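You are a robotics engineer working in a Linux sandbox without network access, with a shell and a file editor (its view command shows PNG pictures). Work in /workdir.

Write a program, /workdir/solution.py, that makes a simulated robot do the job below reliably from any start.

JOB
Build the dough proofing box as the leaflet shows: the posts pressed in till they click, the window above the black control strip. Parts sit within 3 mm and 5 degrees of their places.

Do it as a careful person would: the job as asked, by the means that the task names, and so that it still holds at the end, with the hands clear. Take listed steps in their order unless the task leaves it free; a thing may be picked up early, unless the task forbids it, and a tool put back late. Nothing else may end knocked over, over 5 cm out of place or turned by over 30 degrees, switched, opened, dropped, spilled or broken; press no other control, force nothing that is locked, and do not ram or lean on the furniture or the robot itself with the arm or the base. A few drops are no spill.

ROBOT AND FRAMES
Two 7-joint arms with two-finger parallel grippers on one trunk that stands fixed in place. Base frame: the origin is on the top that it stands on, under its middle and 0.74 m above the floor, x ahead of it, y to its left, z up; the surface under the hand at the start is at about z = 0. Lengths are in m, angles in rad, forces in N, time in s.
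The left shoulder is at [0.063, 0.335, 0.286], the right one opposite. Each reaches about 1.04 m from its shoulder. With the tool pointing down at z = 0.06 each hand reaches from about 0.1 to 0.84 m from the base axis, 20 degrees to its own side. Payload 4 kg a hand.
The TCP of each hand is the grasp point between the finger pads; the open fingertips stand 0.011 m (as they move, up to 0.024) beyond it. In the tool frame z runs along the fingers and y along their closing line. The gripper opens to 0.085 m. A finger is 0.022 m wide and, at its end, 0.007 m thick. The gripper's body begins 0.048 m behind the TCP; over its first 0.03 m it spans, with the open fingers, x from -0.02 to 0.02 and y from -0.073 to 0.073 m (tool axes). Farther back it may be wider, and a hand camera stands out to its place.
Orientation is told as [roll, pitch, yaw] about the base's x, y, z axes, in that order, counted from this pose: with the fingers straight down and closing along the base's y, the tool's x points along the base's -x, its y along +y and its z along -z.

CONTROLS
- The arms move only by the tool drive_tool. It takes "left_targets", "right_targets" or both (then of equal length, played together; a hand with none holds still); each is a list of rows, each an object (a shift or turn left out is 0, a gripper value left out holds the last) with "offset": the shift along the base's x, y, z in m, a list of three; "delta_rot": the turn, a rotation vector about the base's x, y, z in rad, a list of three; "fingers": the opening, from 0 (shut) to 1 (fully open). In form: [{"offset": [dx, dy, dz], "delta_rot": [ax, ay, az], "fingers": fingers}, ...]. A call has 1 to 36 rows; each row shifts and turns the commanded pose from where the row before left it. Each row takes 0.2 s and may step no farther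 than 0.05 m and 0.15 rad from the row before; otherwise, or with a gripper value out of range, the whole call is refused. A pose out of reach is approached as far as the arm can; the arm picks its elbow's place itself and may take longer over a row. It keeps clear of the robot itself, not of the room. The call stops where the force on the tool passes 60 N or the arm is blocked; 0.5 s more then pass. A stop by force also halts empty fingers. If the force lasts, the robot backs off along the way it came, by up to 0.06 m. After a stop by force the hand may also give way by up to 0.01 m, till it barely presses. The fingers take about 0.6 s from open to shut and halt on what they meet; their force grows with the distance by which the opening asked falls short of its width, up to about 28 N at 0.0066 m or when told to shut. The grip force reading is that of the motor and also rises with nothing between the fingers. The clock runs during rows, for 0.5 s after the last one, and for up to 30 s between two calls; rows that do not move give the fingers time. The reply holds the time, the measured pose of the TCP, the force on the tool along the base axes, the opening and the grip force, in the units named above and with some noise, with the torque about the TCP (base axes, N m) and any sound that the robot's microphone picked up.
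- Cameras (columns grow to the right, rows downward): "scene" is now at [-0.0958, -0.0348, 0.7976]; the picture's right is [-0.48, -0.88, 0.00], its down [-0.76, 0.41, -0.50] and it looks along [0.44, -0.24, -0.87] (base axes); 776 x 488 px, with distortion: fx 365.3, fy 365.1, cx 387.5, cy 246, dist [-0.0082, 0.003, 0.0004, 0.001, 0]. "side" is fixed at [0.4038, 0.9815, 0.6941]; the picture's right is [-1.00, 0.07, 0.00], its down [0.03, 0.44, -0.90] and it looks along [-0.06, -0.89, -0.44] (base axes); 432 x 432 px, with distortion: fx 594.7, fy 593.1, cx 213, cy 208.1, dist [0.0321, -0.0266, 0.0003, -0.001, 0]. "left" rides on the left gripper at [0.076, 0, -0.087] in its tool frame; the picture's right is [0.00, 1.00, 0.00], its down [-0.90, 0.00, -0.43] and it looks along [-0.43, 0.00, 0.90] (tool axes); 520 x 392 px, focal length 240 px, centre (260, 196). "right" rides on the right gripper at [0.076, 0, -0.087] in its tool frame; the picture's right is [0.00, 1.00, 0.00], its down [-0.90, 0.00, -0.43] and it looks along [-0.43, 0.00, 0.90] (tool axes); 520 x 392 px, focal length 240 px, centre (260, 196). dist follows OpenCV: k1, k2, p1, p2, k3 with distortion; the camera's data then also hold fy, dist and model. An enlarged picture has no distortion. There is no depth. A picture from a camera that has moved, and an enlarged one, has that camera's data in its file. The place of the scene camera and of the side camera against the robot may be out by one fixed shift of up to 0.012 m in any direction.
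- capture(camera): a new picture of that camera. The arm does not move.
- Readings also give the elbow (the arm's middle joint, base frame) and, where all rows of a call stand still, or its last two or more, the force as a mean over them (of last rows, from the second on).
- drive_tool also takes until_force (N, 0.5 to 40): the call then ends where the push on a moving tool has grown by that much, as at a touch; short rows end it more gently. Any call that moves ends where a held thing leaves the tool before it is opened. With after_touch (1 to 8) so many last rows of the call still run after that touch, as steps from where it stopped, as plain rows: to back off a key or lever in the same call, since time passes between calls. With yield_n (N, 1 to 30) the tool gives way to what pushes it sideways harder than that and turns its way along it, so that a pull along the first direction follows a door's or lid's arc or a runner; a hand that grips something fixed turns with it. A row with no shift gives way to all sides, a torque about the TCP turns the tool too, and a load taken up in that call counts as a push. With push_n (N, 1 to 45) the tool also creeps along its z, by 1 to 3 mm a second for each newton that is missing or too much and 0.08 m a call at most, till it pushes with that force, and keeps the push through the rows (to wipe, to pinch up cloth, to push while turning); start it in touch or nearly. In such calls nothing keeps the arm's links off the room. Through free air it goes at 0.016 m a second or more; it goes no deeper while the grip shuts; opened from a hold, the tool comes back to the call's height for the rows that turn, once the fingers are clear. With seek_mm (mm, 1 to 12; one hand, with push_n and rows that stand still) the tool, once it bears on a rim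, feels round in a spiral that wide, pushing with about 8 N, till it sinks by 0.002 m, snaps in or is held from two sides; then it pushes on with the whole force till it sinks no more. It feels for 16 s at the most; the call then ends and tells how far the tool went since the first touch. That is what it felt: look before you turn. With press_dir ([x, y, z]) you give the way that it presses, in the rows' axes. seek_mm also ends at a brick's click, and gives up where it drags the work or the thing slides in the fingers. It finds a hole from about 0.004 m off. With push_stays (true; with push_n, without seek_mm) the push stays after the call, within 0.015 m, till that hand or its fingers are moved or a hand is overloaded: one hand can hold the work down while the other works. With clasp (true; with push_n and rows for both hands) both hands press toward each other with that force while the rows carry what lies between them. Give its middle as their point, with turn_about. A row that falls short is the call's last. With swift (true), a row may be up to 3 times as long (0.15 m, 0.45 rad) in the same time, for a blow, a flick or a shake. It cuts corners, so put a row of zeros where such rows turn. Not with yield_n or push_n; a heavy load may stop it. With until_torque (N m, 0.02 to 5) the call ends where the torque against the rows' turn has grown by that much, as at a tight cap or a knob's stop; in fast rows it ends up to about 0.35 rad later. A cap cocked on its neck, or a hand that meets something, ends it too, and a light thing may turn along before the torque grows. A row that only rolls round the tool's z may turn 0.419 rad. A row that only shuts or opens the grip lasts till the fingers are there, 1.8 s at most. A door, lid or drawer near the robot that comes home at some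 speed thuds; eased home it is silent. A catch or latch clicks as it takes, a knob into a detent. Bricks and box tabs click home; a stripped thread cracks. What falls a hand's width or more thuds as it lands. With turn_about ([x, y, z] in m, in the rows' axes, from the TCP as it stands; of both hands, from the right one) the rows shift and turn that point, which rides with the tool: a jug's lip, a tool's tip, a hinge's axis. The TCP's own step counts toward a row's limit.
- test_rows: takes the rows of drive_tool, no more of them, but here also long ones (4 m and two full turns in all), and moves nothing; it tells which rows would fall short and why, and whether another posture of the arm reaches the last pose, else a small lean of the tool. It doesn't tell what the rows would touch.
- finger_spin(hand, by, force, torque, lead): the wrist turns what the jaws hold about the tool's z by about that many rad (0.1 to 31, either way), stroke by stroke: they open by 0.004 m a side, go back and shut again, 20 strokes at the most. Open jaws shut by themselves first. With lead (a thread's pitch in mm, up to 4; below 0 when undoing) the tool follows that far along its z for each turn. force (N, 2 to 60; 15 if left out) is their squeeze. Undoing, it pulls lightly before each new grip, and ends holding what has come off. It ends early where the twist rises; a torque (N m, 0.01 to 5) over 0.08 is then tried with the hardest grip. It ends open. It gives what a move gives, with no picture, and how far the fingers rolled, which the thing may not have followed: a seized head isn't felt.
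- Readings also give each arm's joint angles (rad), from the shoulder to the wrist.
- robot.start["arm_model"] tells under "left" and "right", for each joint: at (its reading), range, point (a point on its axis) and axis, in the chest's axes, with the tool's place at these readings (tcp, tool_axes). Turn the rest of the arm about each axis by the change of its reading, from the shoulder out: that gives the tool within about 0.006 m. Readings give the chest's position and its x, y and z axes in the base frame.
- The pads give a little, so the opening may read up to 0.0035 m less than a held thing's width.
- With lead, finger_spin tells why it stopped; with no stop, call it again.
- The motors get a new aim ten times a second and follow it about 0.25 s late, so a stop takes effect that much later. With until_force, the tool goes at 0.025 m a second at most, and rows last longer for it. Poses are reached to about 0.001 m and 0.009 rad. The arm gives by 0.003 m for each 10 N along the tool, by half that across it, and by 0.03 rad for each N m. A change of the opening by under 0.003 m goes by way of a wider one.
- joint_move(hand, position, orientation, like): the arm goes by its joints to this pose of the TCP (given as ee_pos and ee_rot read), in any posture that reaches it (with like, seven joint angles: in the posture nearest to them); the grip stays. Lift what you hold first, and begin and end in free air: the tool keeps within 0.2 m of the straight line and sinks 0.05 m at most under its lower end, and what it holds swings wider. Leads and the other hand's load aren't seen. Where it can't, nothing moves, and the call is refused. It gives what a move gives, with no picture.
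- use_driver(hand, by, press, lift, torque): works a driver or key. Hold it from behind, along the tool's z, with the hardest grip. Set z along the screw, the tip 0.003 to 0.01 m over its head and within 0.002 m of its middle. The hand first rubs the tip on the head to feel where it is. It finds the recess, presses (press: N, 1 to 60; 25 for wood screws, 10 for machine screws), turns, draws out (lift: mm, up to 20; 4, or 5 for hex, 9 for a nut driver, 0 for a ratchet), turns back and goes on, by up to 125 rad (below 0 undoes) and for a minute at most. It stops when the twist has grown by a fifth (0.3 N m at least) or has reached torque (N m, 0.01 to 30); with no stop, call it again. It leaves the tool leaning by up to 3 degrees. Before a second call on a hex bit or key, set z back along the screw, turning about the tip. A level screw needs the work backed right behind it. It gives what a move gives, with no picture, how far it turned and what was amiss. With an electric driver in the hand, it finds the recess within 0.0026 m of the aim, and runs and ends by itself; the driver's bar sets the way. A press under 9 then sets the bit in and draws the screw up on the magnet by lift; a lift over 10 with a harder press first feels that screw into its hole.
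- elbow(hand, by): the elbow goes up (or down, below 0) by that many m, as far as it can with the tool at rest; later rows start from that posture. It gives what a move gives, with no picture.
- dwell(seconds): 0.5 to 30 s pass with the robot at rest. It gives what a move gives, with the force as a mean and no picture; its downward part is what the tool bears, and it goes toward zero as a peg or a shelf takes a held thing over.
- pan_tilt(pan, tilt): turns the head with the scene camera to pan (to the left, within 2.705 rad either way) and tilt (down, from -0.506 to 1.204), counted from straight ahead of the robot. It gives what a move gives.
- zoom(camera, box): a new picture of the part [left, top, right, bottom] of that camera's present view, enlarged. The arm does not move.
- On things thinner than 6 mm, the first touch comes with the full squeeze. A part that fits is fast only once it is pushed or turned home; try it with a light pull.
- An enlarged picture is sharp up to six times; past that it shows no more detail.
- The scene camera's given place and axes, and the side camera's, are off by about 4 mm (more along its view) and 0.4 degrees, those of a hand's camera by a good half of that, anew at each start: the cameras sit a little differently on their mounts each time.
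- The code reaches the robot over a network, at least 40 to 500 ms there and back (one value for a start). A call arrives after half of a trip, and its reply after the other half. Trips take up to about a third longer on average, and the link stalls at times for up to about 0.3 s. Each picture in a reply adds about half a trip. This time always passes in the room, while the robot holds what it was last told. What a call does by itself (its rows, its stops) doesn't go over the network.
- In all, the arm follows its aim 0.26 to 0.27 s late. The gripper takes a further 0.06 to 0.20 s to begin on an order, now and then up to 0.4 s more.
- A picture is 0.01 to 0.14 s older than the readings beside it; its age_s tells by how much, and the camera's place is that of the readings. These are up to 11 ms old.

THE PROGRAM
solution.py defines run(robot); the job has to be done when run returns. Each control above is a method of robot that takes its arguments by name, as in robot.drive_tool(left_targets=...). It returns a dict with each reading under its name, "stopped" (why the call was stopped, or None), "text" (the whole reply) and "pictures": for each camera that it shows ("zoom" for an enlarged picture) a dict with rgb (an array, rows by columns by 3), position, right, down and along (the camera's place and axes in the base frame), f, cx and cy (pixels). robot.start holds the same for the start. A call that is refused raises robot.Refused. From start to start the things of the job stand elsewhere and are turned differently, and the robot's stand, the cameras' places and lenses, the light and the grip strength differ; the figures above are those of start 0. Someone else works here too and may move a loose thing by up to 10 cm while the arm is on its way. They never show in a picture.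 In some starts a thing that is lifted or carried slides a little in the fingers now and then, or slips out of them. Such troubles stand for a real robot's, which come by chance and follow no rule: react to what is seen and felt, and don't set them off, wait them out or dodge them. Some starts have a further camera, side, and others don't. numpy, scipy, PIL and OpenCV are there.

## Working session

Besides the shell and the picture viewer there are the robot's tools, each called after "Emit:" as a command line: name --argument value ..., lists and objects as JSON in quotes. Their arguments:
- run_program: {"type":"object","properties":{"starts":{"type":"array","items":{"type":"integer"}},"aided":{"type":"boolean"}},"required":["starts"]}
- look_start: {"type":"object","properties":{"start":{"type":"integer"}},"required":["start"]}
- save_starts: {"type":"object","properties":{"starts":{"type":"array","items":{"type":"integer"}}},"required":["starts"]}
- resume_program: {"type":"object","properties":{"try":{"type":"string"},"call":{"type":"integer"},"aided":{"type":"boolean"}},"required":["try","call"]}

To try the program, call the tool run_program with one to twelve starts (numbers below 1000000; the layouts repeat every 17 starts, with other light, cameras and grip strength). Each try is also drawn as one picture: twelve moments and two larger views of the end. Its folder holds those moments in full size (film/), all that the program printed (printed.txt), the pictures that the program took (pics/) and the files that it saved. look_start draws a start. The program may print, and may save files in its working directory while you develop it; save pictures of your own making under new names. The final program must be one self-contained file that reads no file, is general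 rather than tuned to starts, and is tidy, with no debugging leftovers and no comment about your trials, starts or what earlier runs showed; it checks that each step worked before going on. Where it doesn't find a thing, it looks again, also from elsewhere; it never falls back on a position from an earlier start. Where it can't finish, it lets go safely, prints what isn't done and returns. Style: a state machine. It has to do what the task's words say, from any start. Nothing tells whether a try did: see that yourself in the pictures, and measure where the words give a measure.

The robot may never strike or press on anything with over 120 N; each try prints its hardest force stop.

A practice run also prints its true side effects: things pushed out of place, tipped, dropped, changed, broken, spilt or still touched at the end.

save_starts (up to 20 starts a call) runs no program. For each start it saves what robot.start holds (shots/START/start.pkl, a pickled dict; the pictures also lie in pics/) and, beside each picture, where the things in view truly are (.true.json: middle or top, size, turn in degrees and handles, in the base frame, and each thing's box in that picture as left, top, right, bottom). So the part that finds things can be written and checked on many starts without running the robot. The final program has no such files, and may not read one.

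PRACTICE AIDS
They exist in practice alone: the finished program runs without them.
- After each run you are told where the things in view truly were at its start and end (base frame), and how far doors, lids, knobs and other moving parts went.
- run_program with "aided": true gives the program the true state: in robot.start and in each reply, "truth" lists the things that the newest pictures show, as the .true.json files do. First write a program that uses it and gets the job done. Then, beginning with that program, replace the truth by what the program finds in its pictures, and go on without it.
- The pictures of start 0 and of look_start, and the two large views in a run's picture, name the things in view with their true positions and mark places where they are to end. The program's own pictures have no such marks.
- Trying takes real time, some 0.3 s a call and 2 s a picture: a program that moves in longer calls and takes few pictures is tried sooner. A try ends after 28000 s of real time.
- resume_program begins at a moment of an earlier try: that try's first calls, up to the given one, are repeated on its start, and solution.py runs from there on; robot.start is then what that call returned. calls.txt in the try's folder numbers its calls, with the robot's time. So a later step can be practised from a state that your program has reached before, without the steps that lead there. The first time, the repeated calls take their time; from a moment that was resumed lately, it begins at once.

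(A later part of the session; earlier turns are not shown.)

```bash
cd /workdir && cat src/1_geometry.py src/2_vision.py
```

```text
"""Builds the dough proofing box in the leaflet's order.

Pan, rack, four posts, back panel, two side panels, window, lid. A state machine
(class Builder) takes each part through find, grip, carry, align, seat, release
and check. Poses are 4x4 matrices. A part's frame has its origin under its middle
and x along its long side; a hand's frame has x toward its camera and z up its wrist.
"""
import contextlib
import itertools
from collections import namedtuple
from dataclasses import dataclass

import cv2
import numpy as np
from scipy.optimize import least_squares
from scipy.spatial.transform import Rotation

# ---------------------------------------------------------------- geometry


def wrap(angle, period=2 * np.pi):
    return (angle + period / 2) % period - period / 2


def unit(vectors):
    return vectors / np.maximum(np.linalg.norm(vectors, axis=-1, keepdims=True), 1e-12)


def frame(x=0.0, y=0.0, z=0.0, yaw=0.0, pitch=0.0):
    """The pose, or array of poses, with this place, heading and nose-down pitch."""
    x, y, z, yaw, pitch = np.broadcast_arrays(x, y, z, yaw, pitch)
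    cy, sy, cp, sp = np.cos(yaw), np.sin(yaw), np.cos(pitch), np.sin(pitch)
    zero = np.zeros(x.shape)
    rows = [[cy * cp, -sy, cy * sp, x], [sy * cp, cy, sy * sp, y], [-sp, zero, cp, z], [zero, zero, zero, zero + 1]]
    return np.moveaxis(np.array(rows, float), (0, 1), (-2, -1))


def station(pose):
    """The inverse of frame: x, y, z, yaw and pitch of a pose, or of poses, whose y axis is level."""
    return np.stack([pose[..., 0, 3], pose[..., 1, 3], pose[..., 2, 3], np.arctan2(-pose[..., 0, 1], pose[..., 1, 1]),
                     np.arctan2(-pose[..., 2, 0], pose[..., 2, 2])], -1)


def rigid(shift, turn=(0, 0, 0)):
    """The pose with this shift and rotation vector."""
    pose = np.eye(4)
    pose[:3, :3] = cv2.Rodrigues(np.array(turn, float))[0]
    pose[:3, 3] = shift
    return pose


def inverse(pose):
    return np.linalg.inv(pose)


def apply(pose, points):
    return np.asarray(points) @ pose[:3, :3].T + pose[:3, 3]


def raised(pose, height):
    return frame(z=height) @ pose


def gap(pose, other):
    """The distance between two poses and the angle between them."""
    turn = Rotation.from_matrix(pose[:3, :3] @ other[:3, :3].T).magnitude()
    return np.linalg.norm(pose[:3, 3] - other[:3, 3]), turn


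def grid(*axes):
    """Every combination of the values given for each column."""
    columns = np.meshgrid(*[np.atleast_1d(axis) for axis in axes], indexing="ij")
    return np.stack(columns, -1).reshape(-1, len(axes)).astype(float)


def spread(half, count):
    return np.linspace(-half, half, count)


def both(value):
    return [-value, value]


Box = namedtuple("Box", "pose half")


def block(pose, size, pad=0.0):
    """The box of this size that stands on the pose's origin."""
    return Box(pose @ frame(z=size[2] / 2), np.array(size) / 2 + pad)


def shell(box, spacing):
    """Points over the faces of a box."""
    points = grid(*[spread(half, 2 + int(2 * half / spacing)) for half in box.half])
    return apply(box.pose, points[(np.abs(points) > box.half - 1e-9).any(1)])


def distance(box, points):
    """How far the points are outside a box; negative inside it."""
    excess = np.abs(apply(inverse(box.pose), points)) - box.half
    return np.linalg.norm(np.maximum(excess, 0), axis=-1) + np.minimum(excess.max(-1), 0)


# ---------------------------------------------------------------- pictures

# Colour weights. On log colours they give contrasts that shade and exposure leave alone.
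COOL = (-1, 0, 1)
GREEN = (-1, 1, 0)
YELLOW = (0, 1, -1)
LIGHT = (0, 1, 0)
BLUE = (0, 0, 1)

# One feature of a thing: its inner points exceed its outer points by `contrast` in `tint`.
# Where several points are stacked in one's place, the lowest value among them counts.
Cue = namedtuple("Cue", "tint contrast inner outer")
# Points on a thing's edges, with the direction along each edge, its outward side, the radius
# of its rounding and the tint in which the inside exceeds the outside (zero: any change).
Edges = namedtuple("Edges", "point along outward radius tint")


class View:
    """A picture, its camera, and a mask of the places in it that are hidden."""

    def __init__(self, shot, mount):
        self.rgb = np.asarray(shot["rgb"], np.float32)
        self.focal = float(shot["f"])
        self.centre = np.array([shot["cx"], shot["cy"]], float)
        if shot.get("dist") is not None:
            ideal = np.array([[self.focal, 0, shot["cx"]], [0, self.focal, shot["cy"]], [0, 0, 1]])
            lens = ideal.copy()
            lens[1, 1] = shot["fy"]
            self.rgb = cv2.undistort(self.rgb, lens, np.array(shot["dist"], float), None, ideal)
        axes = np.array([shot["right"], shot["down"], shot["along"]], float).T
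        self.nominal = rigid(shot["position"], Rotation.from_matrix(axes).as_rotvec())
        self.hidden = np.zeros(self.rgb.shape[:2], np.uint8)
        self.remount(mount)

    def remount(self, mount):
        """Corrects the camera's pose by a shift and a turn in its own axes."""
        pose = self.nominal @ rigid(mount[:3], mount[3:])
        self.eye, self.to_camera = pose[:3, 3], inverse(pose)

    def project(self, points):
        local = apply(self.to_camera, points)
        return local[..., :2] / np.maximum(local[..., 2:], 1e-3) * self.focal + self.centre

    def scale(self, points):
        """Pixels per metre at the points."""
        return self.focal / np.maximum(apply(self.to_camera, points)[..., 2], 1e-3)

    def hide(self, boxes):
        for box in boxes:
            points = shell(box, 0.02)
            points = points[apply(self.to_camera, points)[:, 2] > 0.005]
            if len(points) > 2:
                pixels = np.clip(self.project(points), -30000, 30000).astype(np.int32)
                cv2.fillConvexPoly(self.hidden, cv2.convexHull(pixels), 1)
        return self

    def without(self, boxes):
        """A copy in which the boxes are hidden too."""
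        other = View.__new__(View)
        other.__dict__.update(self.__dict__, hidden=self.hidden.copy())
        return other.hide(boxes)

    def layer(self, tint, blur):
        """The log-colour picture in one tint, not a number where hidden."""
        image = np.log(self.rgb + 8) @ np.array(tint, np.float32)
        image = cv2.GaussianBlur(image, (0, 0), max(blur, 0.5))
        image[self.hidden > 0] = np.nan
        return image


def sample(image, pixels):
    """The image at the pixels, not a number outside it."""
    flat = (pixels.reshape(-1, 2) - 0.5).astype(np.float32)
    padded = np.concatenate([flat, np.zeros((-len(flat) % 1024, 2), np.float32)]).reshape(-1, 1024, 2)
    values = cv2.remap(image, np.clip(padded, -9, 9999), None, cv2.INTER_LINEAR, borderValue=(np.nan,) * 3)
    return values.reshape(-1, *image.shape[2:])[:len(flat)].reshape(pixels.shape[:-1] + image.shape[2:])


def match(view, cues, layers, places, unseen, stride=1):
    """How well the cues fit, from below 0 to 1, at each place (x, y, z, yaw)."""
    turn, shift = view.to_camera[:3, :3].astype(np.float32), view.to_camera[:3, 3].astype(np.float32)
    places = places.astype(np.float32)
    origin = (places[:, :3] @ turn.T + shift)[:, None]
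    cos, sin = np.cos(places[:, 3:]), np.sin(places[:, 3:])
    axes = np.stack([cos * turn[:, 0] + sin * turn[:, 1], cos * turn[:, 1] - sin * turn[:, 0],
                     np.broadcast_to(turn[:, 2], (len(places), 3))], 1)

    def look_up(image, points):
        points = points[::stride].astype(np.float32)
        local = origin + points.reshape(-1, 3) @ axes
        pixels = local[..., :2] * (view.focal / np.maximum(local[..., 2:], 1e-3)) + view.centre.astype(np.float32)
        return sample(image, pixels).reshape(len(places), len(points), -1).min(-1)

    scores = []
    for cue in cues:
        image = layers[cue.tint]
        step = (look_up(image, cue.inner) - look_up(image, cue.outer)) / cue.contrast
        scores.append(np.where(np.isnan(step), unseen, np.clip(step, -0.5, 1)).mean(1))
    return (np.mean(scores, 0) + np.min(scores, 0)) / 2


def search(view, model, places, step, turn, unseen=0.3, rounds=2):
    """The best pose and its score, among the places (x, y, z, yaw) and close around the best of them.

    model(margin) gives the cues with their points that far from the thing's edges.
    step and turn tell how far the places lie apart.
    """
    scale = np.median(view.scale(places[::1 + len(places) // 500, :3]))
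    for remaining in range(rounds, -1, -1):
        cues = model(max(step, 1.5 / scale))
        layers = {tint: view.layer(tint, 0.35 * step * scale) for tint in {cue.tint for cue in cues}}
        if len(places) > 5000:
            rough = np.concatenate([match(view, cues, layers, part, unseen, stride=5)
                                    for part in np.array_split(places, 1 + len(places) // 20000)])
            places = places[np.argsort(-rough)[:4000]]
        scores = match(view, cues, layers, places, unseen)
        if not remaining:
            break
        step, turn = step / 2, turn / 2
        nearby = grid(spread(2 * step, 5), spread(2 * step, 5), 0, spread(2 * turn, 5))
        places = (places[np.argsort(-scores)[:16], None] + nearby).reshape(-1, 4)
    return frame(*places[np.argmax(scores)]), float(scores.max())


def stacked(points, shifts):
    return points[:, None] + np.array(shifts, float)


def outline(half_x, half_y, heights, margin, count=7):
    """Pairs of points just inside and just outside a block that spans these heights."""
    def ring(offset):
        return stacked(np.concatenate([grid(spread(0.8 * half_x, count), both(half_y + offset), 0),
                                       grid(both(half_x + offset), spread(0.75 * half_y, count - 2), 0)]),
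                       grid(0, 0, heights))
    return ring(-margin), ring(margin)


def edge(start, end, outward, tint=(0, 0, 0), radius=0.0, spacing=0.005):
    start, end = np.array(start, float), np.array(end, float)
    count = max(2, int(np.linalg.norm(end - start) / spacing))
    points = start + np.outer((np.arange(count) + 0.5) / count, end - start)
    return Edges(points, *[np.tile(np.array(value, float), (count, 1))
                           for value in (unit(end - start), outward, [radius], tint)])


def silhouette(low, high, eye, tint, trim=0.002, radius=0.0, spacing=0.005, keep=lambda outward: True):
    """The edges that outline the box from low to high, as the eye sees it."""
    bounds = np.array([low, high], float)
    facing = np.array([eye < bounds[0], eye > bounds[1]])
    edges = []
    for axis, first, second in itertools.product(range(3), (0, 1), (0, 1)):
        across = [(axis + 1) % 3, (axis + 2) % 3]
        outward = np.zeros(3)
        outward[across] = 2 * first - 1, 2 * second - 1
        if facing[first, across[0]] != facing[second, across[1]] and keep(outward):
            ends = bounds + np.outer([trim, -trim], np.eye(3)[axis])
            ends[:, across] = bounds[[first, second], across] - radius * outward[across]
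            if ends[1, axis] > ends[0, axis]:
                edges.append(edge(*ends, outward, tint, radius, spacing))
    return edges


def moved(model, offset):
    """The edge model of a part that lies at this offset."""
    turn = offset[:3, :3].T
    return lambda eye: [line._replace(point=apply(offset, line.point), along=line.along @ turn, outward=line.outward @ turn)
                        for line in model(apply(inverse(offset), eye))]


def joined(*models):
    return lambda eye: [line for model in models for line in model(eye)]


def screened(points, eye, boxes):
    """Which of the points the boxes screen from the eye."""
    hit = np.zeros(len(points), bool)
    for box in boxes:
        start, end = apply(inverse(box.pose), points), apply(inverse(box.pose), eye)
        bounds = (np.array([-box.half, box.half])[:, None] - start) / (end - start + 1e-12)
        hit |= np.maximum(bounds.min(0).max(1), 0) < np.minimum(bounds.max(0).min(1), 1)
    return hit


def trace(view, model, pose, reach, screens):
    """Finds a thing's edges within reach of where its pose puts them.

    Gives the edge points in the thing's frame, the pixels found for them, the edges' normals
    in the picture, and how many points were in view.
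    """
    eye = apply(inverse(pose), view.eye)
    edges = Edges(*map(np.concatenate, zip(*model(eye))))
    side = unit(np.cross(edges.along, edges.point - eye))
    side *= np.sign((side * edges.outward).sum(1, keepdims=True))
    local = edges.point + edges.radius * side
    points = apply(pose, local)
    pixels = view.project(points)
    along = unit(view.project(apply(pose, local + 1e-4 * edges.along)) - pixels)
    normal = along[:, ::-1] * [1, -1]
    normal *= np.sign((normal * (view.project(apply(pose, local + 1e-4 * side)) - pixels)).sum(1, keepdims=True))

    span = np.clip(reach * view.scale(points), 2, 40)[:, None]
    offsets = np.arange(-np.ceil(span.max()) - 2, np.ceil(span.max()) + 2.1, 0.5)
    probes = (pixels[:, None, None] + offsets[:, None] * normal[:, None, None]
              + spread(2.5, 5)[:, None, None] * along[:, None, None])
    profile = sample(np.where(view.hidden[..., None] > 0, np.float32(np.nan), view.rgb), probes).mean(1)
    change, offsets = profile[:, :-4] - profile[:, 4:], offsets[2:-2]
    level = (profile[:, :-4] + profile[:, 4:]).mean(-1) / 2 + 40
    strength = np.where(edges.tint.any(1, keepdims=True), (change * edges.tint[:, None]).sum(-1),
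                        np.linalg.norm(change, axis=-1) / 1.7)
    visible = ~np.isnan(strength[:, np.abs(offsets) <= 2]).any(1) & ~screened(points, view.eye, screens)
    strength, level = np.nan_to_num(strength), np.nan_to_num(level, nan=1)
    peaks = (strength >= np.roll(strength, 1, 1)) & (strength >= np.roll(strength, -1, 1)) & (np.abs(offsets) <= span)
    merit = np.where(peaks, np.minimum(strength / level, 0.4), 0) * (1 - 0.6 * (offsets / span) ** 2)
    best = merit.argmax(1)
    rows = np.arange(len(best))
    weight = np.maximum(strength - 0.5 * strength[rows, best, None], 0) * (np.abs(offsets - offsets[best, None]) <= 2)
    found = pixels + normal * ((weight @ offsets) / np.maximum(weight.sum(1), 1e-6))[:, None]
    good = visible & (merit[rows, best] > 0.035)
    return local[good], found[good], normal[good], int(visible.sum())


Fit = namedtuple("Fit", "pose values support count")


def fit(views, model, pose_of, prior, reaches, screens=()):
    """Adjusts the values that pose_of(values, view) turns into a pose till the model's edges lie on the pictures'.

    prior tells how far each value is expected to be from zero. support is the share
    of the edge points in view that were met; count is their number.
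    """
    prior = np.array(prior, float)
    values = np.zeros(len(prior))
    for reach in reaches:
        traces = [trace(view, model, pose_of(values, view), reach, screens) for view in views]

        def misses(trial):
            errors = []
            for view, (local, found, normal, _) in zip(views, traces):
                points = apply(pose_of(trial, view), local)
                errors.append(((view.project(points) - found) * normal).sum(1) / view.scale(points))
            return np.concatenate(errors)

        def cost(trial):
            error = misses(trial) / (reach / 4)
            return np.concatenate([np.sign(error) * np.sqrt(np.log1p(error ** 2)), 0.5 * trial / prior])

        values = least_squares(cost, values, x_scale=prior, max_nfev=20).x
    count = int((np.abs(misses(values)) < reaches[-1] / 2).sum())
    return Fit(pose_of(values, views[0]), values, count / max(1, sum(t[3] for t in traces)), count)
```

```bash
cd /workdir && cat src/3_things.py
```

```text
# ---------------------------------------------------------------- the things, and how they look

BASE_SIZE = (0.2242, 0.1742, 0.039)
BASE_TOP = 0.034
SOCKET_X, SOCKET_Y, SOCKET_HALF, SOCKET_FLOOR = 0.095, 0.070, 0.0103, 0.014
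STRIP_HALF, STRIP_Y = 0.0745, -0.0795
POST_SIZE = (0.02, 0.02, 0.135)
POST_TOP = SOCKET_FLOOR + POST_SIZE[2]
PANEL_HEIGHT, PANEL_THICKNESS, LONG_PANEL, SHORT_PANEL = 0.1145, 0.004, 0.179, 0.129
PAN_SIZE = (0.095, 0.056, 0.016)
RACK_SIZE = (0.152, 0.106, 0.030)
SLATS, SLAT_HALF, SLAT_FOOT = (-0.047, -0.0157, 0.0157, 0.047), 0.006, 0.021
LID_SIZE = (0.223, 0.173, 0.038)
LID_TOP = 0.0108
POST_STAND_SIZE = (0.21, 0.06, 0.026)
PANEL_STAND_SIZE = (0.14, 0.164, 0.03)
SLOT_FLOOR = 0.008
POST_SLOTS = (-0.0825, -0.0275, 0.0275, 0.0825)
PANEL_SLOTS = (-0.063, -0.021, 0.021, 0.063)
LEAFLET_WIDTH, LEAFLET_LENGTH, LEAFLET_SLOPE = 0.42, 0.3, 1.085
TABLE_DEPTH = 0.8
WARM = (1, 0, -1)


def table_cues(margin):
    """The table's right, back and front edges, counted from its back right corner."""
    right = grid(np.linspace(-0.76, -0.04, 20), 0, 0)
    back = grid(0, np.linspace(0.04, 1.3, 25), 0)
    front = back - [TABLE_DEPTH, 0, 0]
    return [Cue(WARM, 0.2, points + np.multiply(inward, margin), points - np.multiply(inward, margin))
            for points, inward in ((right, (0, 1, 0)), (back, (-1, 0, 0)), (front, (1, 0, 0)))]


def leaflet_board(pose):
    """The frame of a leaflet's sloping board: x across it, y up it."""
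    return pose @ rigid((0, 0, 0), (LEAFLET_SLOPE, 0, 0))


def leaflet_cues(margin):
    board = leaflet_board(np.eye(4))

    def foot(offset):
        return apply(board, grid(spread(0.19, 12), -offset, 0))

    def sides(offset, low, high):
        return apply(board, grid(both(LEAFLET_WIDTH / 2 + offset), np.linspace(low, high, 6), 0))

    def head(offset):
        return apply(board, grid(spread(0.19, 8), LEAFLET_LENGTH + offset, 0))

    return [Cue(COOL, 0.35, foot(-margin), foot(margin)),
            Cue(BLUE, 0.4, sides(-margin, 0.015, 0.13), sides(margin, 0.015, 0.13)),
            Cue(BLUE, 0.15, np.concatenate([sides(-margin, 0.15, 0.28), head(-margin)]),
                np.concatenate([sides(margin, 0.15, 0.28), head(margin)]))]


def base_cues(margin):
    sockets = grid(both(SOCKET_X), both(SOCKET_Y), BASE_TOP)
    beside = np.concatenate([sockets * [1, 0.6, 1], sockets * [0.65, 1, 1]])
    return [Cue(COOL, 0.35, *outline(BASE_SIZE[0] / 2, BASE_SIZE[1] / 2, (0, BASE_TOP), margin)),
            Cue(LIGHT, 0.35, beside, np.tile(sockets, (2, 1)))]


def corner_cues(margin):
    """The tops of the four posts on the base."""
    tops = [post + grid(both(0.006), both(0.006), 0) for post in grid(both(SOCKET_X), both(SOCKET_Y), POST_TOP)]
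    around = grid(both(0.006 + margin), both(0.006 + margin), 0)
    return [Cue(GREEN, 0.3, np.concatenate(tops), np.concatenate([stacked(top, around) for top in tops]))]


def strip_cues(margin):
    strip = grid(spread(0.06, 9), (STRIP_Y - BASE_SIZE[1] / 2) / 2, BASE_TOP)
    return [Cue(LIGHT, 1.0, strip * [1, -1, 1], strip)]


def lid_cues(margin):
    around = grid(both(0.035), both(0.035), LID_TOP)
    knob = grid(both(0.005), both(0.005), LID_SIZE[2] - 0.004)
    return [Cue(COOL, 0.35, *outline(LID_SIZE[0] / 2, LID_SIZE[1] / 2, LID_TOP, margin)),
            Cue(GREEN, 0.25, knob, around)]


def pan_cues(margin):
    inner, outer = outline(PAN_SIZE[0] / 2, PAN_SIZE[1] / 2, (0.004, PAN_SIZE[2]), margin)
    return [Cue(COOL, 0.35, inner[side], outer[side]) for side in (slice(0, 14, 2), slice(1, 14, 2), slice(14, 24))]


def rack_cues(margin):
    along, top = spread(0.05, 5), RACK_SIZE[2]
    slats = grid(along, SLATS, top)
    ends = grid(both(1), SLATS, 1)
    half = RACK_SIZE[0] / 2
    return [Cue(LIGHT, 0.35, slats, slats + [0, 0.0157, 0]), Cue(LIGHT, 0.35, slats, slats - [0, 0.0157, 0]),
            Cue(LIGHT, 0.35, ends * [half - margin, 1, top], stacked(ends * [half + margin, 1, top], grid(0, 0, (0, -top)))),
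            Cue(YELLOW, 0.06, slats, slats * [1, 0, 0] + np.sign(slats) * [0, 0.09, 0])]


def post_stand_cues(slots):
    """The stand with posts in these slots."""
    def model(margin):
        posts = grid(slots, 0, np.linspace(0.04, 0.135, 6))
        half = np.array(POST_STAND_SIZE) / 2
        return [Cue(GREEN, 0.35, posts, stacked(posts, [(0.0275, 0, 0), (-0.0275, 0, 0), (0, 0.03, 0), (0, -0.03, 0)])),
                Cue(LIGHT, 0.25, *outline(half[0], half[1], POST_STAND_SIZE[2], margin))]
    return model


def panel_stand_cues(panels):
    """The stand with white panels, given as (slot, length), in it."""
    def model(margin):
        top = SLOT_FLOOR + PANEL_HEIGHT
        cues = [Cue(LIGHT, 0.15, *outline(PANEL_STAND_SIZE[0] / 2, PANEL_STAND_SIZE[1] / 2, SLOT_FLOOR, margin))]
        for slot, length in panels:
            rim = grid(spread(length / 2 - margin, 8), slot, top)
            face = grid(both(length / 2 - margin), slot, np.linspace(0.07, top - 0.005, 3))
            cues.append(Cue(BLUE, 0.15, np.concatenate([rim, rim, face]),
                            np.concatenate([rim + [0, 0.013, 0], rim - [0, 0.013, 0],
                                            face + np.sign(face) * [2 * margin, 0, 0]])))
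        return cues
    return model


def upper(outward):
    return outward[2] > 0


def top_edges(size, tint, trim=0.004, radius=0.0):
    """The upper edges that outline a block of this size."""
    high = np.array(size) * [0.5, 0.5, 1]
    return lambda eye: silhouette(high * [-1, -1, 0], high, eye, tint, trim, radius, keep=upper)


def base_edges(eye):
    """The base's upper outline, the black strip's inner edge and the near rims of the sockets."""
    high = np.array([BASE_SIZE[0] / 2, BASE_SIZE[1] / 2, BASE_TOP])
    edges = silhouette(high * [-1, -1, 0], high, eye, BLUE, 0.006, 0.003, keep=lambda out: out[2] > 0 and out[1] >= 0)
    edges.append(edge((-0.07, STRIP_Y, BASE_TOP), (0.07, STRIP_Y, BASE_TOP), (0, -1, 0), LIGHT))
    for socket in grid(both(SOCKET_X), both(SOCKET_Y), BASE_TOP):
        for side in np.array([(1, 0, 0), (-1, 0, 0), (0, 1, 0), (0, -1, 0)]):
            if (eye - socket) @ side > SOCKET_HALF:
                middle, along = socket + SOCKET_HALF * side, 0.008 * np.cross(side, (0, 0, 1))
                edges.append(edge(middle - along, middle + along, -side, LIGHT, spacing=0.003))
    return edges


def rack_edges(eye):
    half, top = RACK_SIZE[0] / 2, RACK_SIZE[2]
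    return [line for y in SLATS
            for line in silhouette((-half, y - SLAT_HALF, SLAT_FOOT), (half, y + SLAT_HALF, top), eye,
                                   (0.7, 0.5, -1.2), spacing=0.0027, keep=upper)]


def post_edges(eye):
    high = np.array(POST_SIZE) * [0.5, 0.5, 1]
    return silhouette(high * [-1, -1, 0], high, eye, (-1, 0, 0), spacing=0.002)


def panel_edges(length):
    high = np.array([length / 2, PANEL_THICKNESS / 2, PANEL_HEIGHT])
    return lambda eye: silhouette(high * [-1, -1, 0], high, eye, (0, 0, 0), trim=0.005, spacing=0.003)


@dataclass(frozen=True, eq=False)
class Kind:
    """How a kind of part is gripped and seated. Heights are those of the part's foot."""
    size: tuple
    edges: object
    grip_height: float          # of the TCP above the foot
    width: float                # opening that holds it
    gape: float                 # opening that passes over it
    headings: int               # evenly spaced turns of the hand that can grip it
    symmetry: int               # evenly spaced turns at which it fits its seat
    offsets: tuple              # where along it the fingers may grip
    look_height: float          # how far above the grip the hand stands to see it whole
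    entry: float                # height over the table at which it starts to enter its seat


PAN = Kind(PAN_SIZE, top_edges(PAN_SIZE, (0, 0, 0), trim=0.012), 0.026, 0.056, 0.078, 2, 2, (0, -0.02, 0.02), 0.12, 0.039)
RACK = Kind(RACK_SIZE, rack_edges, 0.040, 0.0435, 0.056, 2, 2, (0, -0.02, 0.02), 0.15, 0.039)
POST = Kind(POST_SIZE, post_edges, 0.125, 0.02, 0.04, 4, 4, (0,), 0.12, BASE_TOP)
LONG, SHORT = (Kind((length, PANEL_THICKNESS, PANEL_HEIGHT), panel_edges(length), 0.106, PANEL_THICKNESS, 0.032,
                    2, 2, (0, -0.015, 0.015), 0.13, POST_TOP) for length in (LONG_PANEL, SHORT_PANEL))
LID = Kind(LID_SIZE, top_edges((*LID_SIZE[:2], LID_TOP), BLUE, radius=0.001), 0.040, 0.029, 0.064, 12, 2, (0,), 0.2, POST_TOP)
LID_SEAT = POST_TOP - 0.006


@dataclass(eq=False)
class Part:
    """A part lies at `offset` in the frame of its `holder`: itself, a stand, the base or a hand."""
    name: str
    kind: Kind
    seats: list
    holder: str
    offset: np.ndarray
    tries: int = 0


def parts_in_order():
    """The parts in the order of the leaflet's steps, each with the seats that suit it in the base's frame."""
    def loose(name, kind, height):
        return Part(name, kind, [frame(z=height)], name, np.eye(4))

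    def panel(name, kind, slot, *seats):
        return Part(name, kind, [frame(x, y, BASE_TOP, yaw) for x, y, yaw in seats],
                    "panel stand", frame(0, PANEL_SLOTS[slot], SLOT_FLOOR))

    sockets = list(frame(*grid(both(SOCKET_X), both(SOCKET_Y), SOCKET_FLOOR).T))
    sides = [(x, 0, np.pi / 2) for x in both(SOCKET_X)]
    return [loose("pan", PAN, BASE_TOP), loose("rack", RACK, BASE_TOP),
            *[Part(f"post {number}", POST, sockets, "post stand", frame(x, 0, SLOT_FLOOR))
              for number, x in enumerate(POST_SLOTS[::-1], 1)],
            panel("back panel", LONG, 3, (0, SOCKET_Y, 0)),
            panel("side panel 1", SHORT, 2, *sides), panel("side panel 2", SHORT, 1, *sides),
            panel("window", LONG, 0, (0, -SOCKET_Y, 0)),
            loose("lid", LID, LID_SEAT)]
```

```bash
cd /workdir && cat src/4_arm.py
```

```text
# ---------------------------------------------------------------- the robot's shape

TOOL_TO_HAND = np.diag([1.0, -1.0, -1.0])
FULL_OPENING = 0.085
CAMERA = np.array([0.0757, 0, 0.087])
MAST = [Box(frame(0.02, 0, 0.05), np.array([0.07, 0.045, 0.06])),
        Box(frame(-0.06, 0, 0.45, 0, -0.15), np.array([0.05, 0.035, 0.4]))]


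def rod(start, end, radius):
    """The box around the line from start to end."""
    z = unit(end - start)
    x = unit(np.cross(z, np.eye(3)[np.argmin(np.abs(z))]))
    pose = np.eye(4)
    pose[:3] = np.column_stack([x, np.cross(z, x), z, (start + end) / 2])
    return Box(pose, np.array([radius, radius, np.linalg.norm(end - start) / 2 + radius]))


def hand_boxes(pose, opening):
    """The gripper's fingers, links and palm, and its camera last."""
    boxes = []
    for side in both(1):
        pad = side * (opening / 2 + 0.005)
        boxes.append(Box(pose @ frame(0, pad, 0.002), np.array([0.012, 0.006, 0.026])))
        boxes.append(Box(pose @ frame(0, pad + side * 0.008, 0.03), np.array([0.021, 0.012, 0.022])))
        boxes.append(Box(pose @ frame(0, side * (opening / 4 + 0.036), 0.055), np.array([0.021, 0.022, 0.028])))
    boxes.append(Box(pose @ frame(0, 0, 0.1), np.array([0.033, 0.045, 0.042])))
    boxes.append(Box(pose @ frame(0.07, 0, 0.12), np.array([0.04, 0.045, 0.05])))
    return boxes


class Chain:
    """An arm's kinematics, for many sets of joint angles at once."""

    def __init__(self, model, chest):
        self.rest = np.array(model["at"])
        self.range = np.array(model["range"])
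        self.axes = unit(np.array(model["axis"]) @ chest[:3, :3].T)
        self.points = apply(chest, model["point"])
        self.hand = np.eye(4)
        self.hand[:3, :3] = Rotation.from_matrix(np.array(model["tool_axes"]).T).as_matrix() @ TOOL_TO_HAND
        self.hand[:3, 3] = model["tcp"]
        self.hand = chest @ self.hand
        self.cross = np.cross(np.eye(3), self.axes[:, None])

    def forward(self, angles):
        """The hand's poses, and a point and the axis of each joint."""
        pose = np.tile(np.eye(4), (len(angles), 1, 1))
        points, axes = [], []
        for change, point, axis, cross in zip((angles - self.rest).T[:, :, None, None], self.points, self.axes, self.cross):
            points.append(pose[:, :3, :3] @ point + pose[:, :3, 3])
            axes.append(pose[:, :3, :3] @ axis)
            joint = np.tile(np.eye(4), (len(angles), 1, 1))
            joint[:, :3, :3] += np.sin(change) * cross + (1 - np.cos(change)) * (cross @ cross)
            joint[:, :3, 3] = point - joint[:, :3, :3] @ point
            pose = pose @ joint
        return pose @ self.hand, np.stack(points, 1), np.stack(axes, 1)

    def follow(self, angles, paths, swivel=True):
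        """Follows paths of stations with the least joint motion, as the arm's own control does.

        Gives the joint angles and the joints' points along each path, and its worst miss.
        """
        targets = frame(*np.moveaxis(paths, -1, 0))
        angles = np.broadcast_to(angles, (len(paths), 7))
        hand, points, axes = self.forward(angles)
        trail, worst = [], np.zeros(len(paths))

        def error(target):
            turn = np.cross(hand[:, :3, :3], target[:, :3, :3], axis=1).sum(2) / 2
            return np.concatenate([target[:, :3, 3] - hand[:, :3, 3], turn], 1)

        for target in np.moveaxis(targets, 1, 0):
            for _ in range(2):
                jacobian = np.concatenate([np.cross(axes, hand[:, None, :3, 3] - points), axes], 2)
                jacobian[:, 2] *= swivel
                normal = jacobian.transpose(0, 2, 1) @ jacobian + 1e-4 * np.eye(6)
                change = (jacobian @ np.linalg.solve(normal, error(target)[..., None]))[..., 0]
                angles = np.clip(angles + np.clip(change, -0.5, 0.5), *self.range.T)
                hand, points, axes = self.forward(angles)
            worst = np.maximum(worst, np.linalg.norm(error(target) * [1, 1, 1, 0.2, 0.2, 0.2], axis=1))
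            trail.append((angles, points))
        return *(np.stack(values, 1) for values in zip(*trail)), worst

    def upright(self, stations):
        """The joint angles that reach each station with the elbow straight up and the wrist least twisted."""
        azimuth = np.arctan2(*(stations[:, :2] - self.points[0, :2]).T[::-1])
        angles = np.tile([0, 0.3, 0, 1.7, 0, np.pi - 2, 0], (len(stations), 1))
        angles[:, 0] = azimuth * np.sign(self.axes[0, 2])
        start, end = station(self.forward(angles)[0]), stations.copy()
        end[:, 3] = start[:, 3] + wrap(end[:, 3] - start[:, 3])
        return self.follow(angles, between(start, end, 12), swivel=False)[0][:, -1]

    def strain(self, angles):
        """A cost that grows as joints near their limits along each path."""
        low = (angles - self.range[:, 0]) / [0.5, 0.3, 0.5, 0.55, 0.5, 0.3, 0.5]
        high = (self.range[:, 1] - angles) / [0.5, 0.3, 0.5, 0.17, 0.5, 0.3, 0.5]
        room = np.minimum(low, high).min(1)
        return np.where(room.min(1) < 0.15, np.inf, 5 * (np.maximum(1 - room, 0) ** 2).sum(1))

    def boxes(self, angles):
        """The column, upper arm, forearm and wrist."""
        hand, points, _ = (value[0] for value in self.forward(np.array([angles])))
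        ends = [points[0] * [1, 1, 0], points[1], points[3], points[5], apply(hand, [0, 0, 0.17])]
        return [rod(start, end, 0.05) for start, end in zip(ends, ends[1:])]


# Balls (x, y, z, radius) that enclose a hand, in its frame.
HAND_BALLS = np.array([(0, -0.035, -0.003, 0.018), (0, 0.035, -0.003, 0.018), (0, -0.047, 0.05, 0.028),
                       (0, 0.047, 0.05, 0.028), (0, 0, 0.1, 0.045), (0.085, 0, 0.1, 0.03), (0, 0, 0.165, 0.047),
                       (0.05, -0.022, 0.155, 0.028), (0.05, 0.022, 0.155, 0.028), (0, 0, 0.24, 0.048)])
ROW_STEP, ROW_TURN, MOST_ROWS = 0.044, 0.135, 36


class Trouble(Exception):
    """A step can't be carried out."""


def rows_needed(start, end):
    """How many full rows lie between two stations."""
    change = end - start
    return np.maximum(np.linalg.norm(change[..., :3], axis=-1) / ROW_STEP, np.linalg.norm(change[..., 3:], axis=-1) / ROW_TURN)


def between(start, end, count):
    """Evenly spaced stations after each start, up to its end."""
    return start[..., None, :] + (end - start)[..., None, :] * np.linspace(0, 1, count + 1)[1:, None]


def eased(start, end, pace):
    """Stations, one a row, that speed up from the start and slow down to the end."""
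    rows = rows_needed(start, end) / pace
    count = int(np.ceil(rows + 2)) if rows > 0.6 else 1
    speed = np.minimum(np.minimum(np.arange(1, count + 1), np.arange(count, 0, -1)) / 3, 1)
    return list(start + np.outer(np.cumsum(speed) / speed.sum(), end - start))


class Link:
    """The robot's controls, its latest readings and the sounds it has heard."""

    def __init__(self, robot):
        self.robot, self.readings, self.sounds = robot, robot.start, ""

    def call(self, control, **arguments):
        try:
            reply = getattr(self.robot, control)(**arguments)
        except self.robot.Refused as refusal:
            raise Trouble(f"{control} was refused: {refusal}") from refusal
        if "left_ee_pos" in reply:
            self.readings = reply
        self.sounds += f" {reply.get('heard', '')}"
        return reply


class Arm:
    """One arm: its readings, the cost of its postures and its moves. A station is (x, y, z, yaw, pitch)."""

    def __init__(self, link, side):
        self.link, self.side = link, side
        self.outward = 1 if side == "left" else -1
        chest = np.eye(4)
        chest[:3] = np.column_stack([*link.readings["chest axes"], link.readings["chest position"]])
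        self.chain = Chain(link.readings["arm_model"][side], chest)
        self.shoulder = self.chain.points[0, :2]

    def reading(self, name):
        return self.link.readings[f"{self.side}_{name}"]

    @property
    def pose(self):
        return rigid(self.reading("ee_pos"), Rotation.from_euler("xyz", self.reading("ee_rot")).as_rotvec()) @ frame(yaw=np.pi)

    @property
    def angles(self):
        return np.array(self.reading("joint angles"))

    def links(self):
        return self.chain.boxes(self.angles)

    def gripper(self):
        return hand_boxes(self.pose, self.reading("opening"))

    def body(self):
        return self.links() + self.gripper()[-4:]

    def clearance(self, paths, joints, boxes, load=()):
        """How close the arm, and the points of its load, come to the boxes along each path."""
        balls = np.concatenate([HAND_BALLS, np.column_stack([np.reshape(load, (-1, 3)), np.zeros(len(load))])])
        poses = frame(*np.moveaxis(paths, -1, 0))
        centres = balls[:, :3] @ poses[..., :3, :3].swapaxes(-1, -2) + poses[..., None, :3, 3]
        elbow, wrist = joints[:, :, 3:4], joints[:, :, 5:6]
        forearm = elbow + (wrist - elbow) * np.linspace(0, 1, 4)[:, None]
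        centres = np.concatenate([centres, forearm], 2).reshape(len(paths), -1, 3)
        radii = np.tile(np.concatenate([balls[:, 3], [0.06, 0.05, 0.05, 0.055]]), paths.shape[1])
        return np.min([(distance(box, centres) - radii).min(1) for box in boxes], 0)

    def rate(self, stations, boxes, rise):
        """The cost of coming down on each station from that far above; infinite where the arm can't."""
        high = stations + [0, 0, rise, 0, 0]
        paths = np.concatenate([high[:, None], between(high, stations, 4)], 1)
        angles, joints, miss = self.chain.follow(self.chain.upright(high), paths)
        room = self.clearance(paths, joints, boxes)
        cost = self.chain.strain(angles) + 6 * np.maximum(1 - room / 0.04, 0) ** 2 + 0.1 * angles[:, -1, 6] ** 2
        return np.where((miss > 0.003) | (room < 0), np.inf, cost)

    def relax(self, boxes):
        """Brings an elbow that has drifted to the side back up, if the joints' way there is clear."""
        goal = self.chain.upright(station(self.pose)[None])
        hands, joints, _ = self.chain.forward(between(self.angles, goal[0], 8))
        drifted = abs(self.angles[2]) > 0.45 and np.isfinite(self.chain.strain(goal[None])[0])
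        if drifted and self.clearance(station(hands)[None], joints[None], boxes)[0] > 0.02:
            with contextlib.suppress(Trouble):
                self.link.call("joint_move", hand=self.side, position=self.reading("ee_pos"),
                               orientation=self.reading("ee_rot"), like=goal[0].tolist())

    def route(self, goal, fixed, loose, load, lowest):
        """Stations that lead up, over and down to the goal, clear of the fixed and over the loose boxes."""
        start = station(self.pose)
        turn = wrap(goal[3] - start[3])
        across = unit(np.array([start[1] - goal[1], goal[0] - start[0]]))
        best = (np.inf, None)
        for detours in ((0,), (-0.27, -0.17, -0.08, 0.08, 0.17, 0.27)):
            options = grid((turn, turn - np.copysign(2 * np.pi, turn)), (0, 0.025, 0.05, 0.09, 0.13, 0.17, 0.22), detours)
            corners = np.tile([start, start, (start + goal) / 2, goal, goal], (len(options), 1, 1))
            corners[:, 1:4, 2] = max(start[2], goal[2], lowest) + options[:, 1:2]
            corners[:, 2:, 3] = start[3] + options[:, :1] * [0.5, 1, 1]
            corners[:, 2, :2] += options[:, 2:] * across
            legs = [between(corners[:, i], corners[:, i + 1], count) for i, count in enumerate((4, 10, 10, 4))]
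            paths = np.concatenate(legs, 1)
            angles, joints, miss = self.chain.follow(self.angles, paths)
            level = slice(3, 24)
            room = np.minimum(self.clearance(paths, joints, fixed),
                              self.clearance(paths[:, level], joints[:, level], fixed + loose, load))
            penalty = 40 * np.maximum(1 - room / 0.03, 0) ** 2 + 2 * np.minimum(self.chain.strain(angles), 20)
            penalty += 8 * np.maximum(np.abs(angles[:, -1, 2]) - 0.8, 0)
            cost = np.where((miss > 0.01) | (room < -0.01), np.inf,
                            penalty + 2 * angles[:, -1, 6] ** 2 + rows_needed(corners[:, :-1], corners[:, 1:]).sum(1))
            index = np.argmin(cost)
            if cost[index] < best[0]:
                best = (cost[index], corners[index, [1, 2, 3, 4] if options[index, 2] else [1, 3, 4]])
                if penalty[index] < 2:
                    break
        if best[1] is None:
            raise Trouble(f"the {self.side} arm has no clear way")
        return best[1]

    def drive(self, stations, pace=1.0, fingers=None, **options):
        """Moves through the stations, counted from the measured pose. Gives why it stopped, or None."""
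        poses, last = [self.pose], station(self.pose)
        stations = np.array(stations, float)
        stations[:, 3] += last[3] + wrap(stations[0, 3] - last[3]) - stations[0, 3]
        for target in stations:
            if rows_needed(last, target) > 0.02 or len(stations) == 1:
                poses += [frame(*step) for step in eased(last, target, pace)]
                last = target
        rows = [{"offset": (new[:3, 3] - old[:3, 3]).tolist(),
                 "delta_rot": Rotation.from_matrix(new[:3, :3] @ old[:3, :3].T).as_rotvec().tolist()}
                for old, new in zip(poses, poses[1:] + poses[-1:])]
        if fingers is not None:
            rows[0]["fingers"] = min(fingers / FULL_OPENING, 1.0)
        for first in range(0, len(rows), MOST_ROWS):
            reply = self.link.call("drive_tool", **{f"{self.side}_targets": rows[first:first + MOST_ROWS]}, **options)
            if reply["stopped"]:
                return reply["stopped"]
        return None

    def move(self, pose, **options):
        return self.drive([station(pose)], **options)

    def settle(self, pose):
        """Takes out what the play in the joints has left between the hand and this pose."""
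        for _ in range(3):
            shift, turn = gap(self.pose, pose)
            if (shift < 0.0004 and turn < 0.003) or self.move(pose):
                break

    def set_fingers(self, opening):
        self.link.call("drive_tool", **{f"{self.side}_targets": [{"fingers": min(opening / FULL_OPENING, 1.0)}]})
```

```bash
cd /workdir && cat src/5_world.py
```

```text
# ---------------------------------------------------------------- what is where

FOUND = 0.55
STANDS = {"post stand": POST_STAND_SIZE, "panel stand": PANEL_STAND_SIZE}


class Eyes:
    """The cameras, with the corrections found for their mounts."""

    def __init__(self, link, arms):
        self.link, self.arms = link, arms
        self.whole = dict(link.readings["pictures"])
        self.mounts = {camera: np.zeros(6) for camera in ("scene", *arms)}
        self.taken_from = {side: arm.pose for side, arm in arms.items()}
        self.calibrated = set()

    def view(self, camera, shot):
        """The picture with the robot's own body hidden."""
        boxes = MAST[:1]
        for side, arm in self.arms.items():
            own = side == camera
            boxes = boxes + arm.links()[:2 if own else None] + arm.gripper()[:-1 if own else None]
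        return View(shot, self.mounts[camera]).hide(boxes)

    def look(self, camera, boxes=()):
        """A new picture, enlarged on the boxes if any are given."""
        if boxes:
            aim = View(self.whole[camera], self.mounts[camera])
            points = np.concatenate([shell(box, 1) for box in boxes])
            if camera in self.arms:
                points = apply(self.taken_from[camera] @ inverse(self.arms[camera].pose), points)
            size = np.array(aim.hidden.shape[::-1])
            pixels = np.clip(aim.project(points), 0, size)
            half = size / 2 * max((np.ptp(pixels, axis=0) / size).max(), 1 / 6)
            if half[0] < 0.45 * size[0]:
                middle = np.clip((pixels.min(0) + pixels.max(0)) / 2, half, size - half)
                box = np.round([*(middle - half), *(middle + half)]).astype(int).tolist()
                return self.view(camera, self.link.call("zoom", camera=camera, box=box)["pictures"]["zoom"])
        shot = self.link.call("capture", camera=camera)["pictures"][camera]
        if camera == "scene":
            self.whole[camera] = shot
        return self.view(camera, shot)


class World:
    """Where the table, the base, the stands and the parts are, and how to find them in a view."""

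    def __init__(self, arms):
        self.arms = arms
        self.parts = parts_in_order()
        self.where = {}
        self.leaflets = []

    def pose(self, part):
        return (self.arms[part.holder].pose if part.holder in self.arms else self.where[part.holder]) @ part.offset

    def on(self, holder):
        return [part for part in self.parts if part.holder == holder]

    def boxes(self, thing, pad=0.0):
        """The boxes of a thing that has been found and of the parts on it."""
        size = {"base": BASE_SIZE, **STANDS}.get(thing)
        return ([block(self.where[thing], size, pad)] if size else []) + self.part_boxes(self.on(thing), pad)

    def part_boxes(self, parts, pad=0.0):
        return [block(self.pose(part), part.kind.size, pad) for part in parts
                if part.holder in self.where or part.holder in self.arms]

    def room(self):
        """The walls, the leaflets and the robot's mast."""
        table = self.where["table"]
        walls = [Box(table @ frame(0.5, 1), np.array([0.5, 3, 3])), Box(table @ frame(0, -0.5), np.array([3, 0.5, 3]))]
        return walls + MAST + [Box(leaflet_board(pose) @ frame(0, LEAFLET_LENGTH / 2, -0.08),
                                   np.array([LEAFLET_WIDTH / 2, LEAFLET_LENGTH / 2, 0.08])) for pose in self.leaflets]

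    def loose(self):
        """What lies on the table. Beyond the stands, and till they are found, anything may."""
        things = [thing for thing in self.where if thing != "table"]
        known = all(stand in things for stand in STANDS)
        edge_y = max(self.where[stand][1, 3] for stand in STANDS) + 0.15 if known else -2
        unknown = Box(frame(0, edge_y + 2), np.array([2, 2, 0.18 if known else 0.28]))
        return [box for thing in things for box in self.boxes(thing)] + [unknown]

    def table_places(self, step, yaws):
        places = grid(np.arange(0.02 - TABLE_DEPTH, -0.02, step), np.arange(0.03, 1.6, step), 0, yaws)
        places[:, :3] = apply(self.where["table"], places[:, :3])
        return places

    def find_room(self, view):
        """Finds the table's corner between the two walls, and the leaflets that stand on it."""
        corners = grid(np.arange(0.55, 0.9, 0.02), np.arange(-1.5, -0.35, 0.02), 0, spread(0.12, 7))
        self.where["table"], score = search(view, table_cues, corners, 0.02, 0.04)
        places = self.table_places(0.012, spread(0.4, 9) - np.pi / 2)
        places = places[places[:, 0] > self.where["table"][0, 3] - 0.4]
        self.leaflets = []
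        for _ in range(2):
            pose, leaflet_score = search(view, leaflet_cues, places, 0.012, 0.1)
            if leaflet_score > 0.45:
                self.leaflets.append(pose)
                places = places[np.linalg.norm(places[:, :2] - pose[:2, 3], axis=1) > LEAFLET_WIDTH]
        return score > 0.4

    def looks(self, thing):
        """A thing's cues, the steps in place and in turn to search it by, and its edge model."""
        parts = self.on(thing)
        if thing == "base":
            posts = [part for part in parts if part.kind is POST]
            return (corner_cues if len(posts) == 4 else base_cues, 0.008, 0.1,
                    joined(base_edges, *[moved(post_edges, post.offset) for post in posts]))
        if thing == "post stand":
            return post_stand_cues([part.offset[0, 3] for part in parts]), 0.008, 0.1, top_edges(POST_STAND_SIZE, LIGHT)
        if thing == "panel stand":
            white = [(part.offset[1, 3], part.kind.size[0]) for part in parts if part.name != "window"]
            return panel_stand_cues(white), 0.008, 0.1, top_edges((*PANEL_STAND_SIZE[:2], SLOT_FLOOR), LIGHT)
        kind = parts[0].kind
        return *{PAN: (pan_cues, 0.007, 0.2), RACK: (rack_cues, 0.007, 0.1), LID: (lid_cues, 0.01, 0.12)}[kind], kind.edges

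    def find(self, thing, view, reach=None):
        """Searches the view for a thing: within reach of where it was, or all over the table."""
        cues, step, turn, _ = self.looks(thing)
        last = self.where.get(thing)
        if reach:
            offsets = np.arange(-reach, reach + step, step)
            yaws = np.arange(-1, 1, turn / np.pi * 2) * np.pi / 2 if reach > 0.05 else spread(3 * turn, 7)
            places = station(last)[:4] + grid(offsets, offsets, 0, yaws)
        else:
            heading = -np.pi / 2 if last is None else station(last)[3]
            places = self.table_places(step, heading + np.arange(-np.pi / 2, np.pi / 2, turn))
        others = [box for other in self.where if other not in (thing, "table") for box in self.boxes(other)]
        held = self.part_boxes([part for part in self.parts if part.holder in self.arms], 0.003)
        pose, score = search(view.without(held + ([] if reach else others)), cues, places, step, turn)
        if score > FOUND:
            self.where[thing] = pose
            if thing == "base":
                self.face_strip(view)
        return score > FOUND

    def face_strip(self, view):
        """Turns the base's frame round if the view shows the black strip on the other side."""
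        places = station(self.where["base"])[:4] + grid(0, 0, 0, (0, np.pi))
        scores = match(view, strip_cues(0), {LIGHT: view.layer(LIGHT, 0)}, places, 0)
        if scores[1] > max(scores[0], 0.3) and not self.on("base"):
            self.where["base"] = frame(*places[1])
        return scores.max() > 0.3

    def screens(self, thing):
        """The boxes that may screen a thing's own edges."""
        return [box for part in self.parts if part.name != thing
                for box in self.part_boxes([part], -0.002 if part.kind is POST and part.holder == thing == "base" else 0.002)]

    def measure(self, thing, view):
        """Fits a thing's edges in the view, and keeps the pose if they fit well."""
        last = self.where[thing]
        result = fit([view], self.looks(thing)[3], lambda v, _: last @ frame(v[0], v[1], 0, v[2]),
                     (0.01, 0.01, 0.1), (0.006, 0.003, 0.0012), self.screens(thing))
        good = result.support > 0.6 and result.count >= 12
        if good:
            self.where[thing] = result.pose
        return good

    def track(self, thing, view):
        """Brings a thing's pose up to date from a close view, wherever in it the thing is now."""
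        return self.measure(thing, view) or any(self.find(thing, view, reach) and self.measure(thing, view)
                                                for reach in (0.025, 0.15))
```

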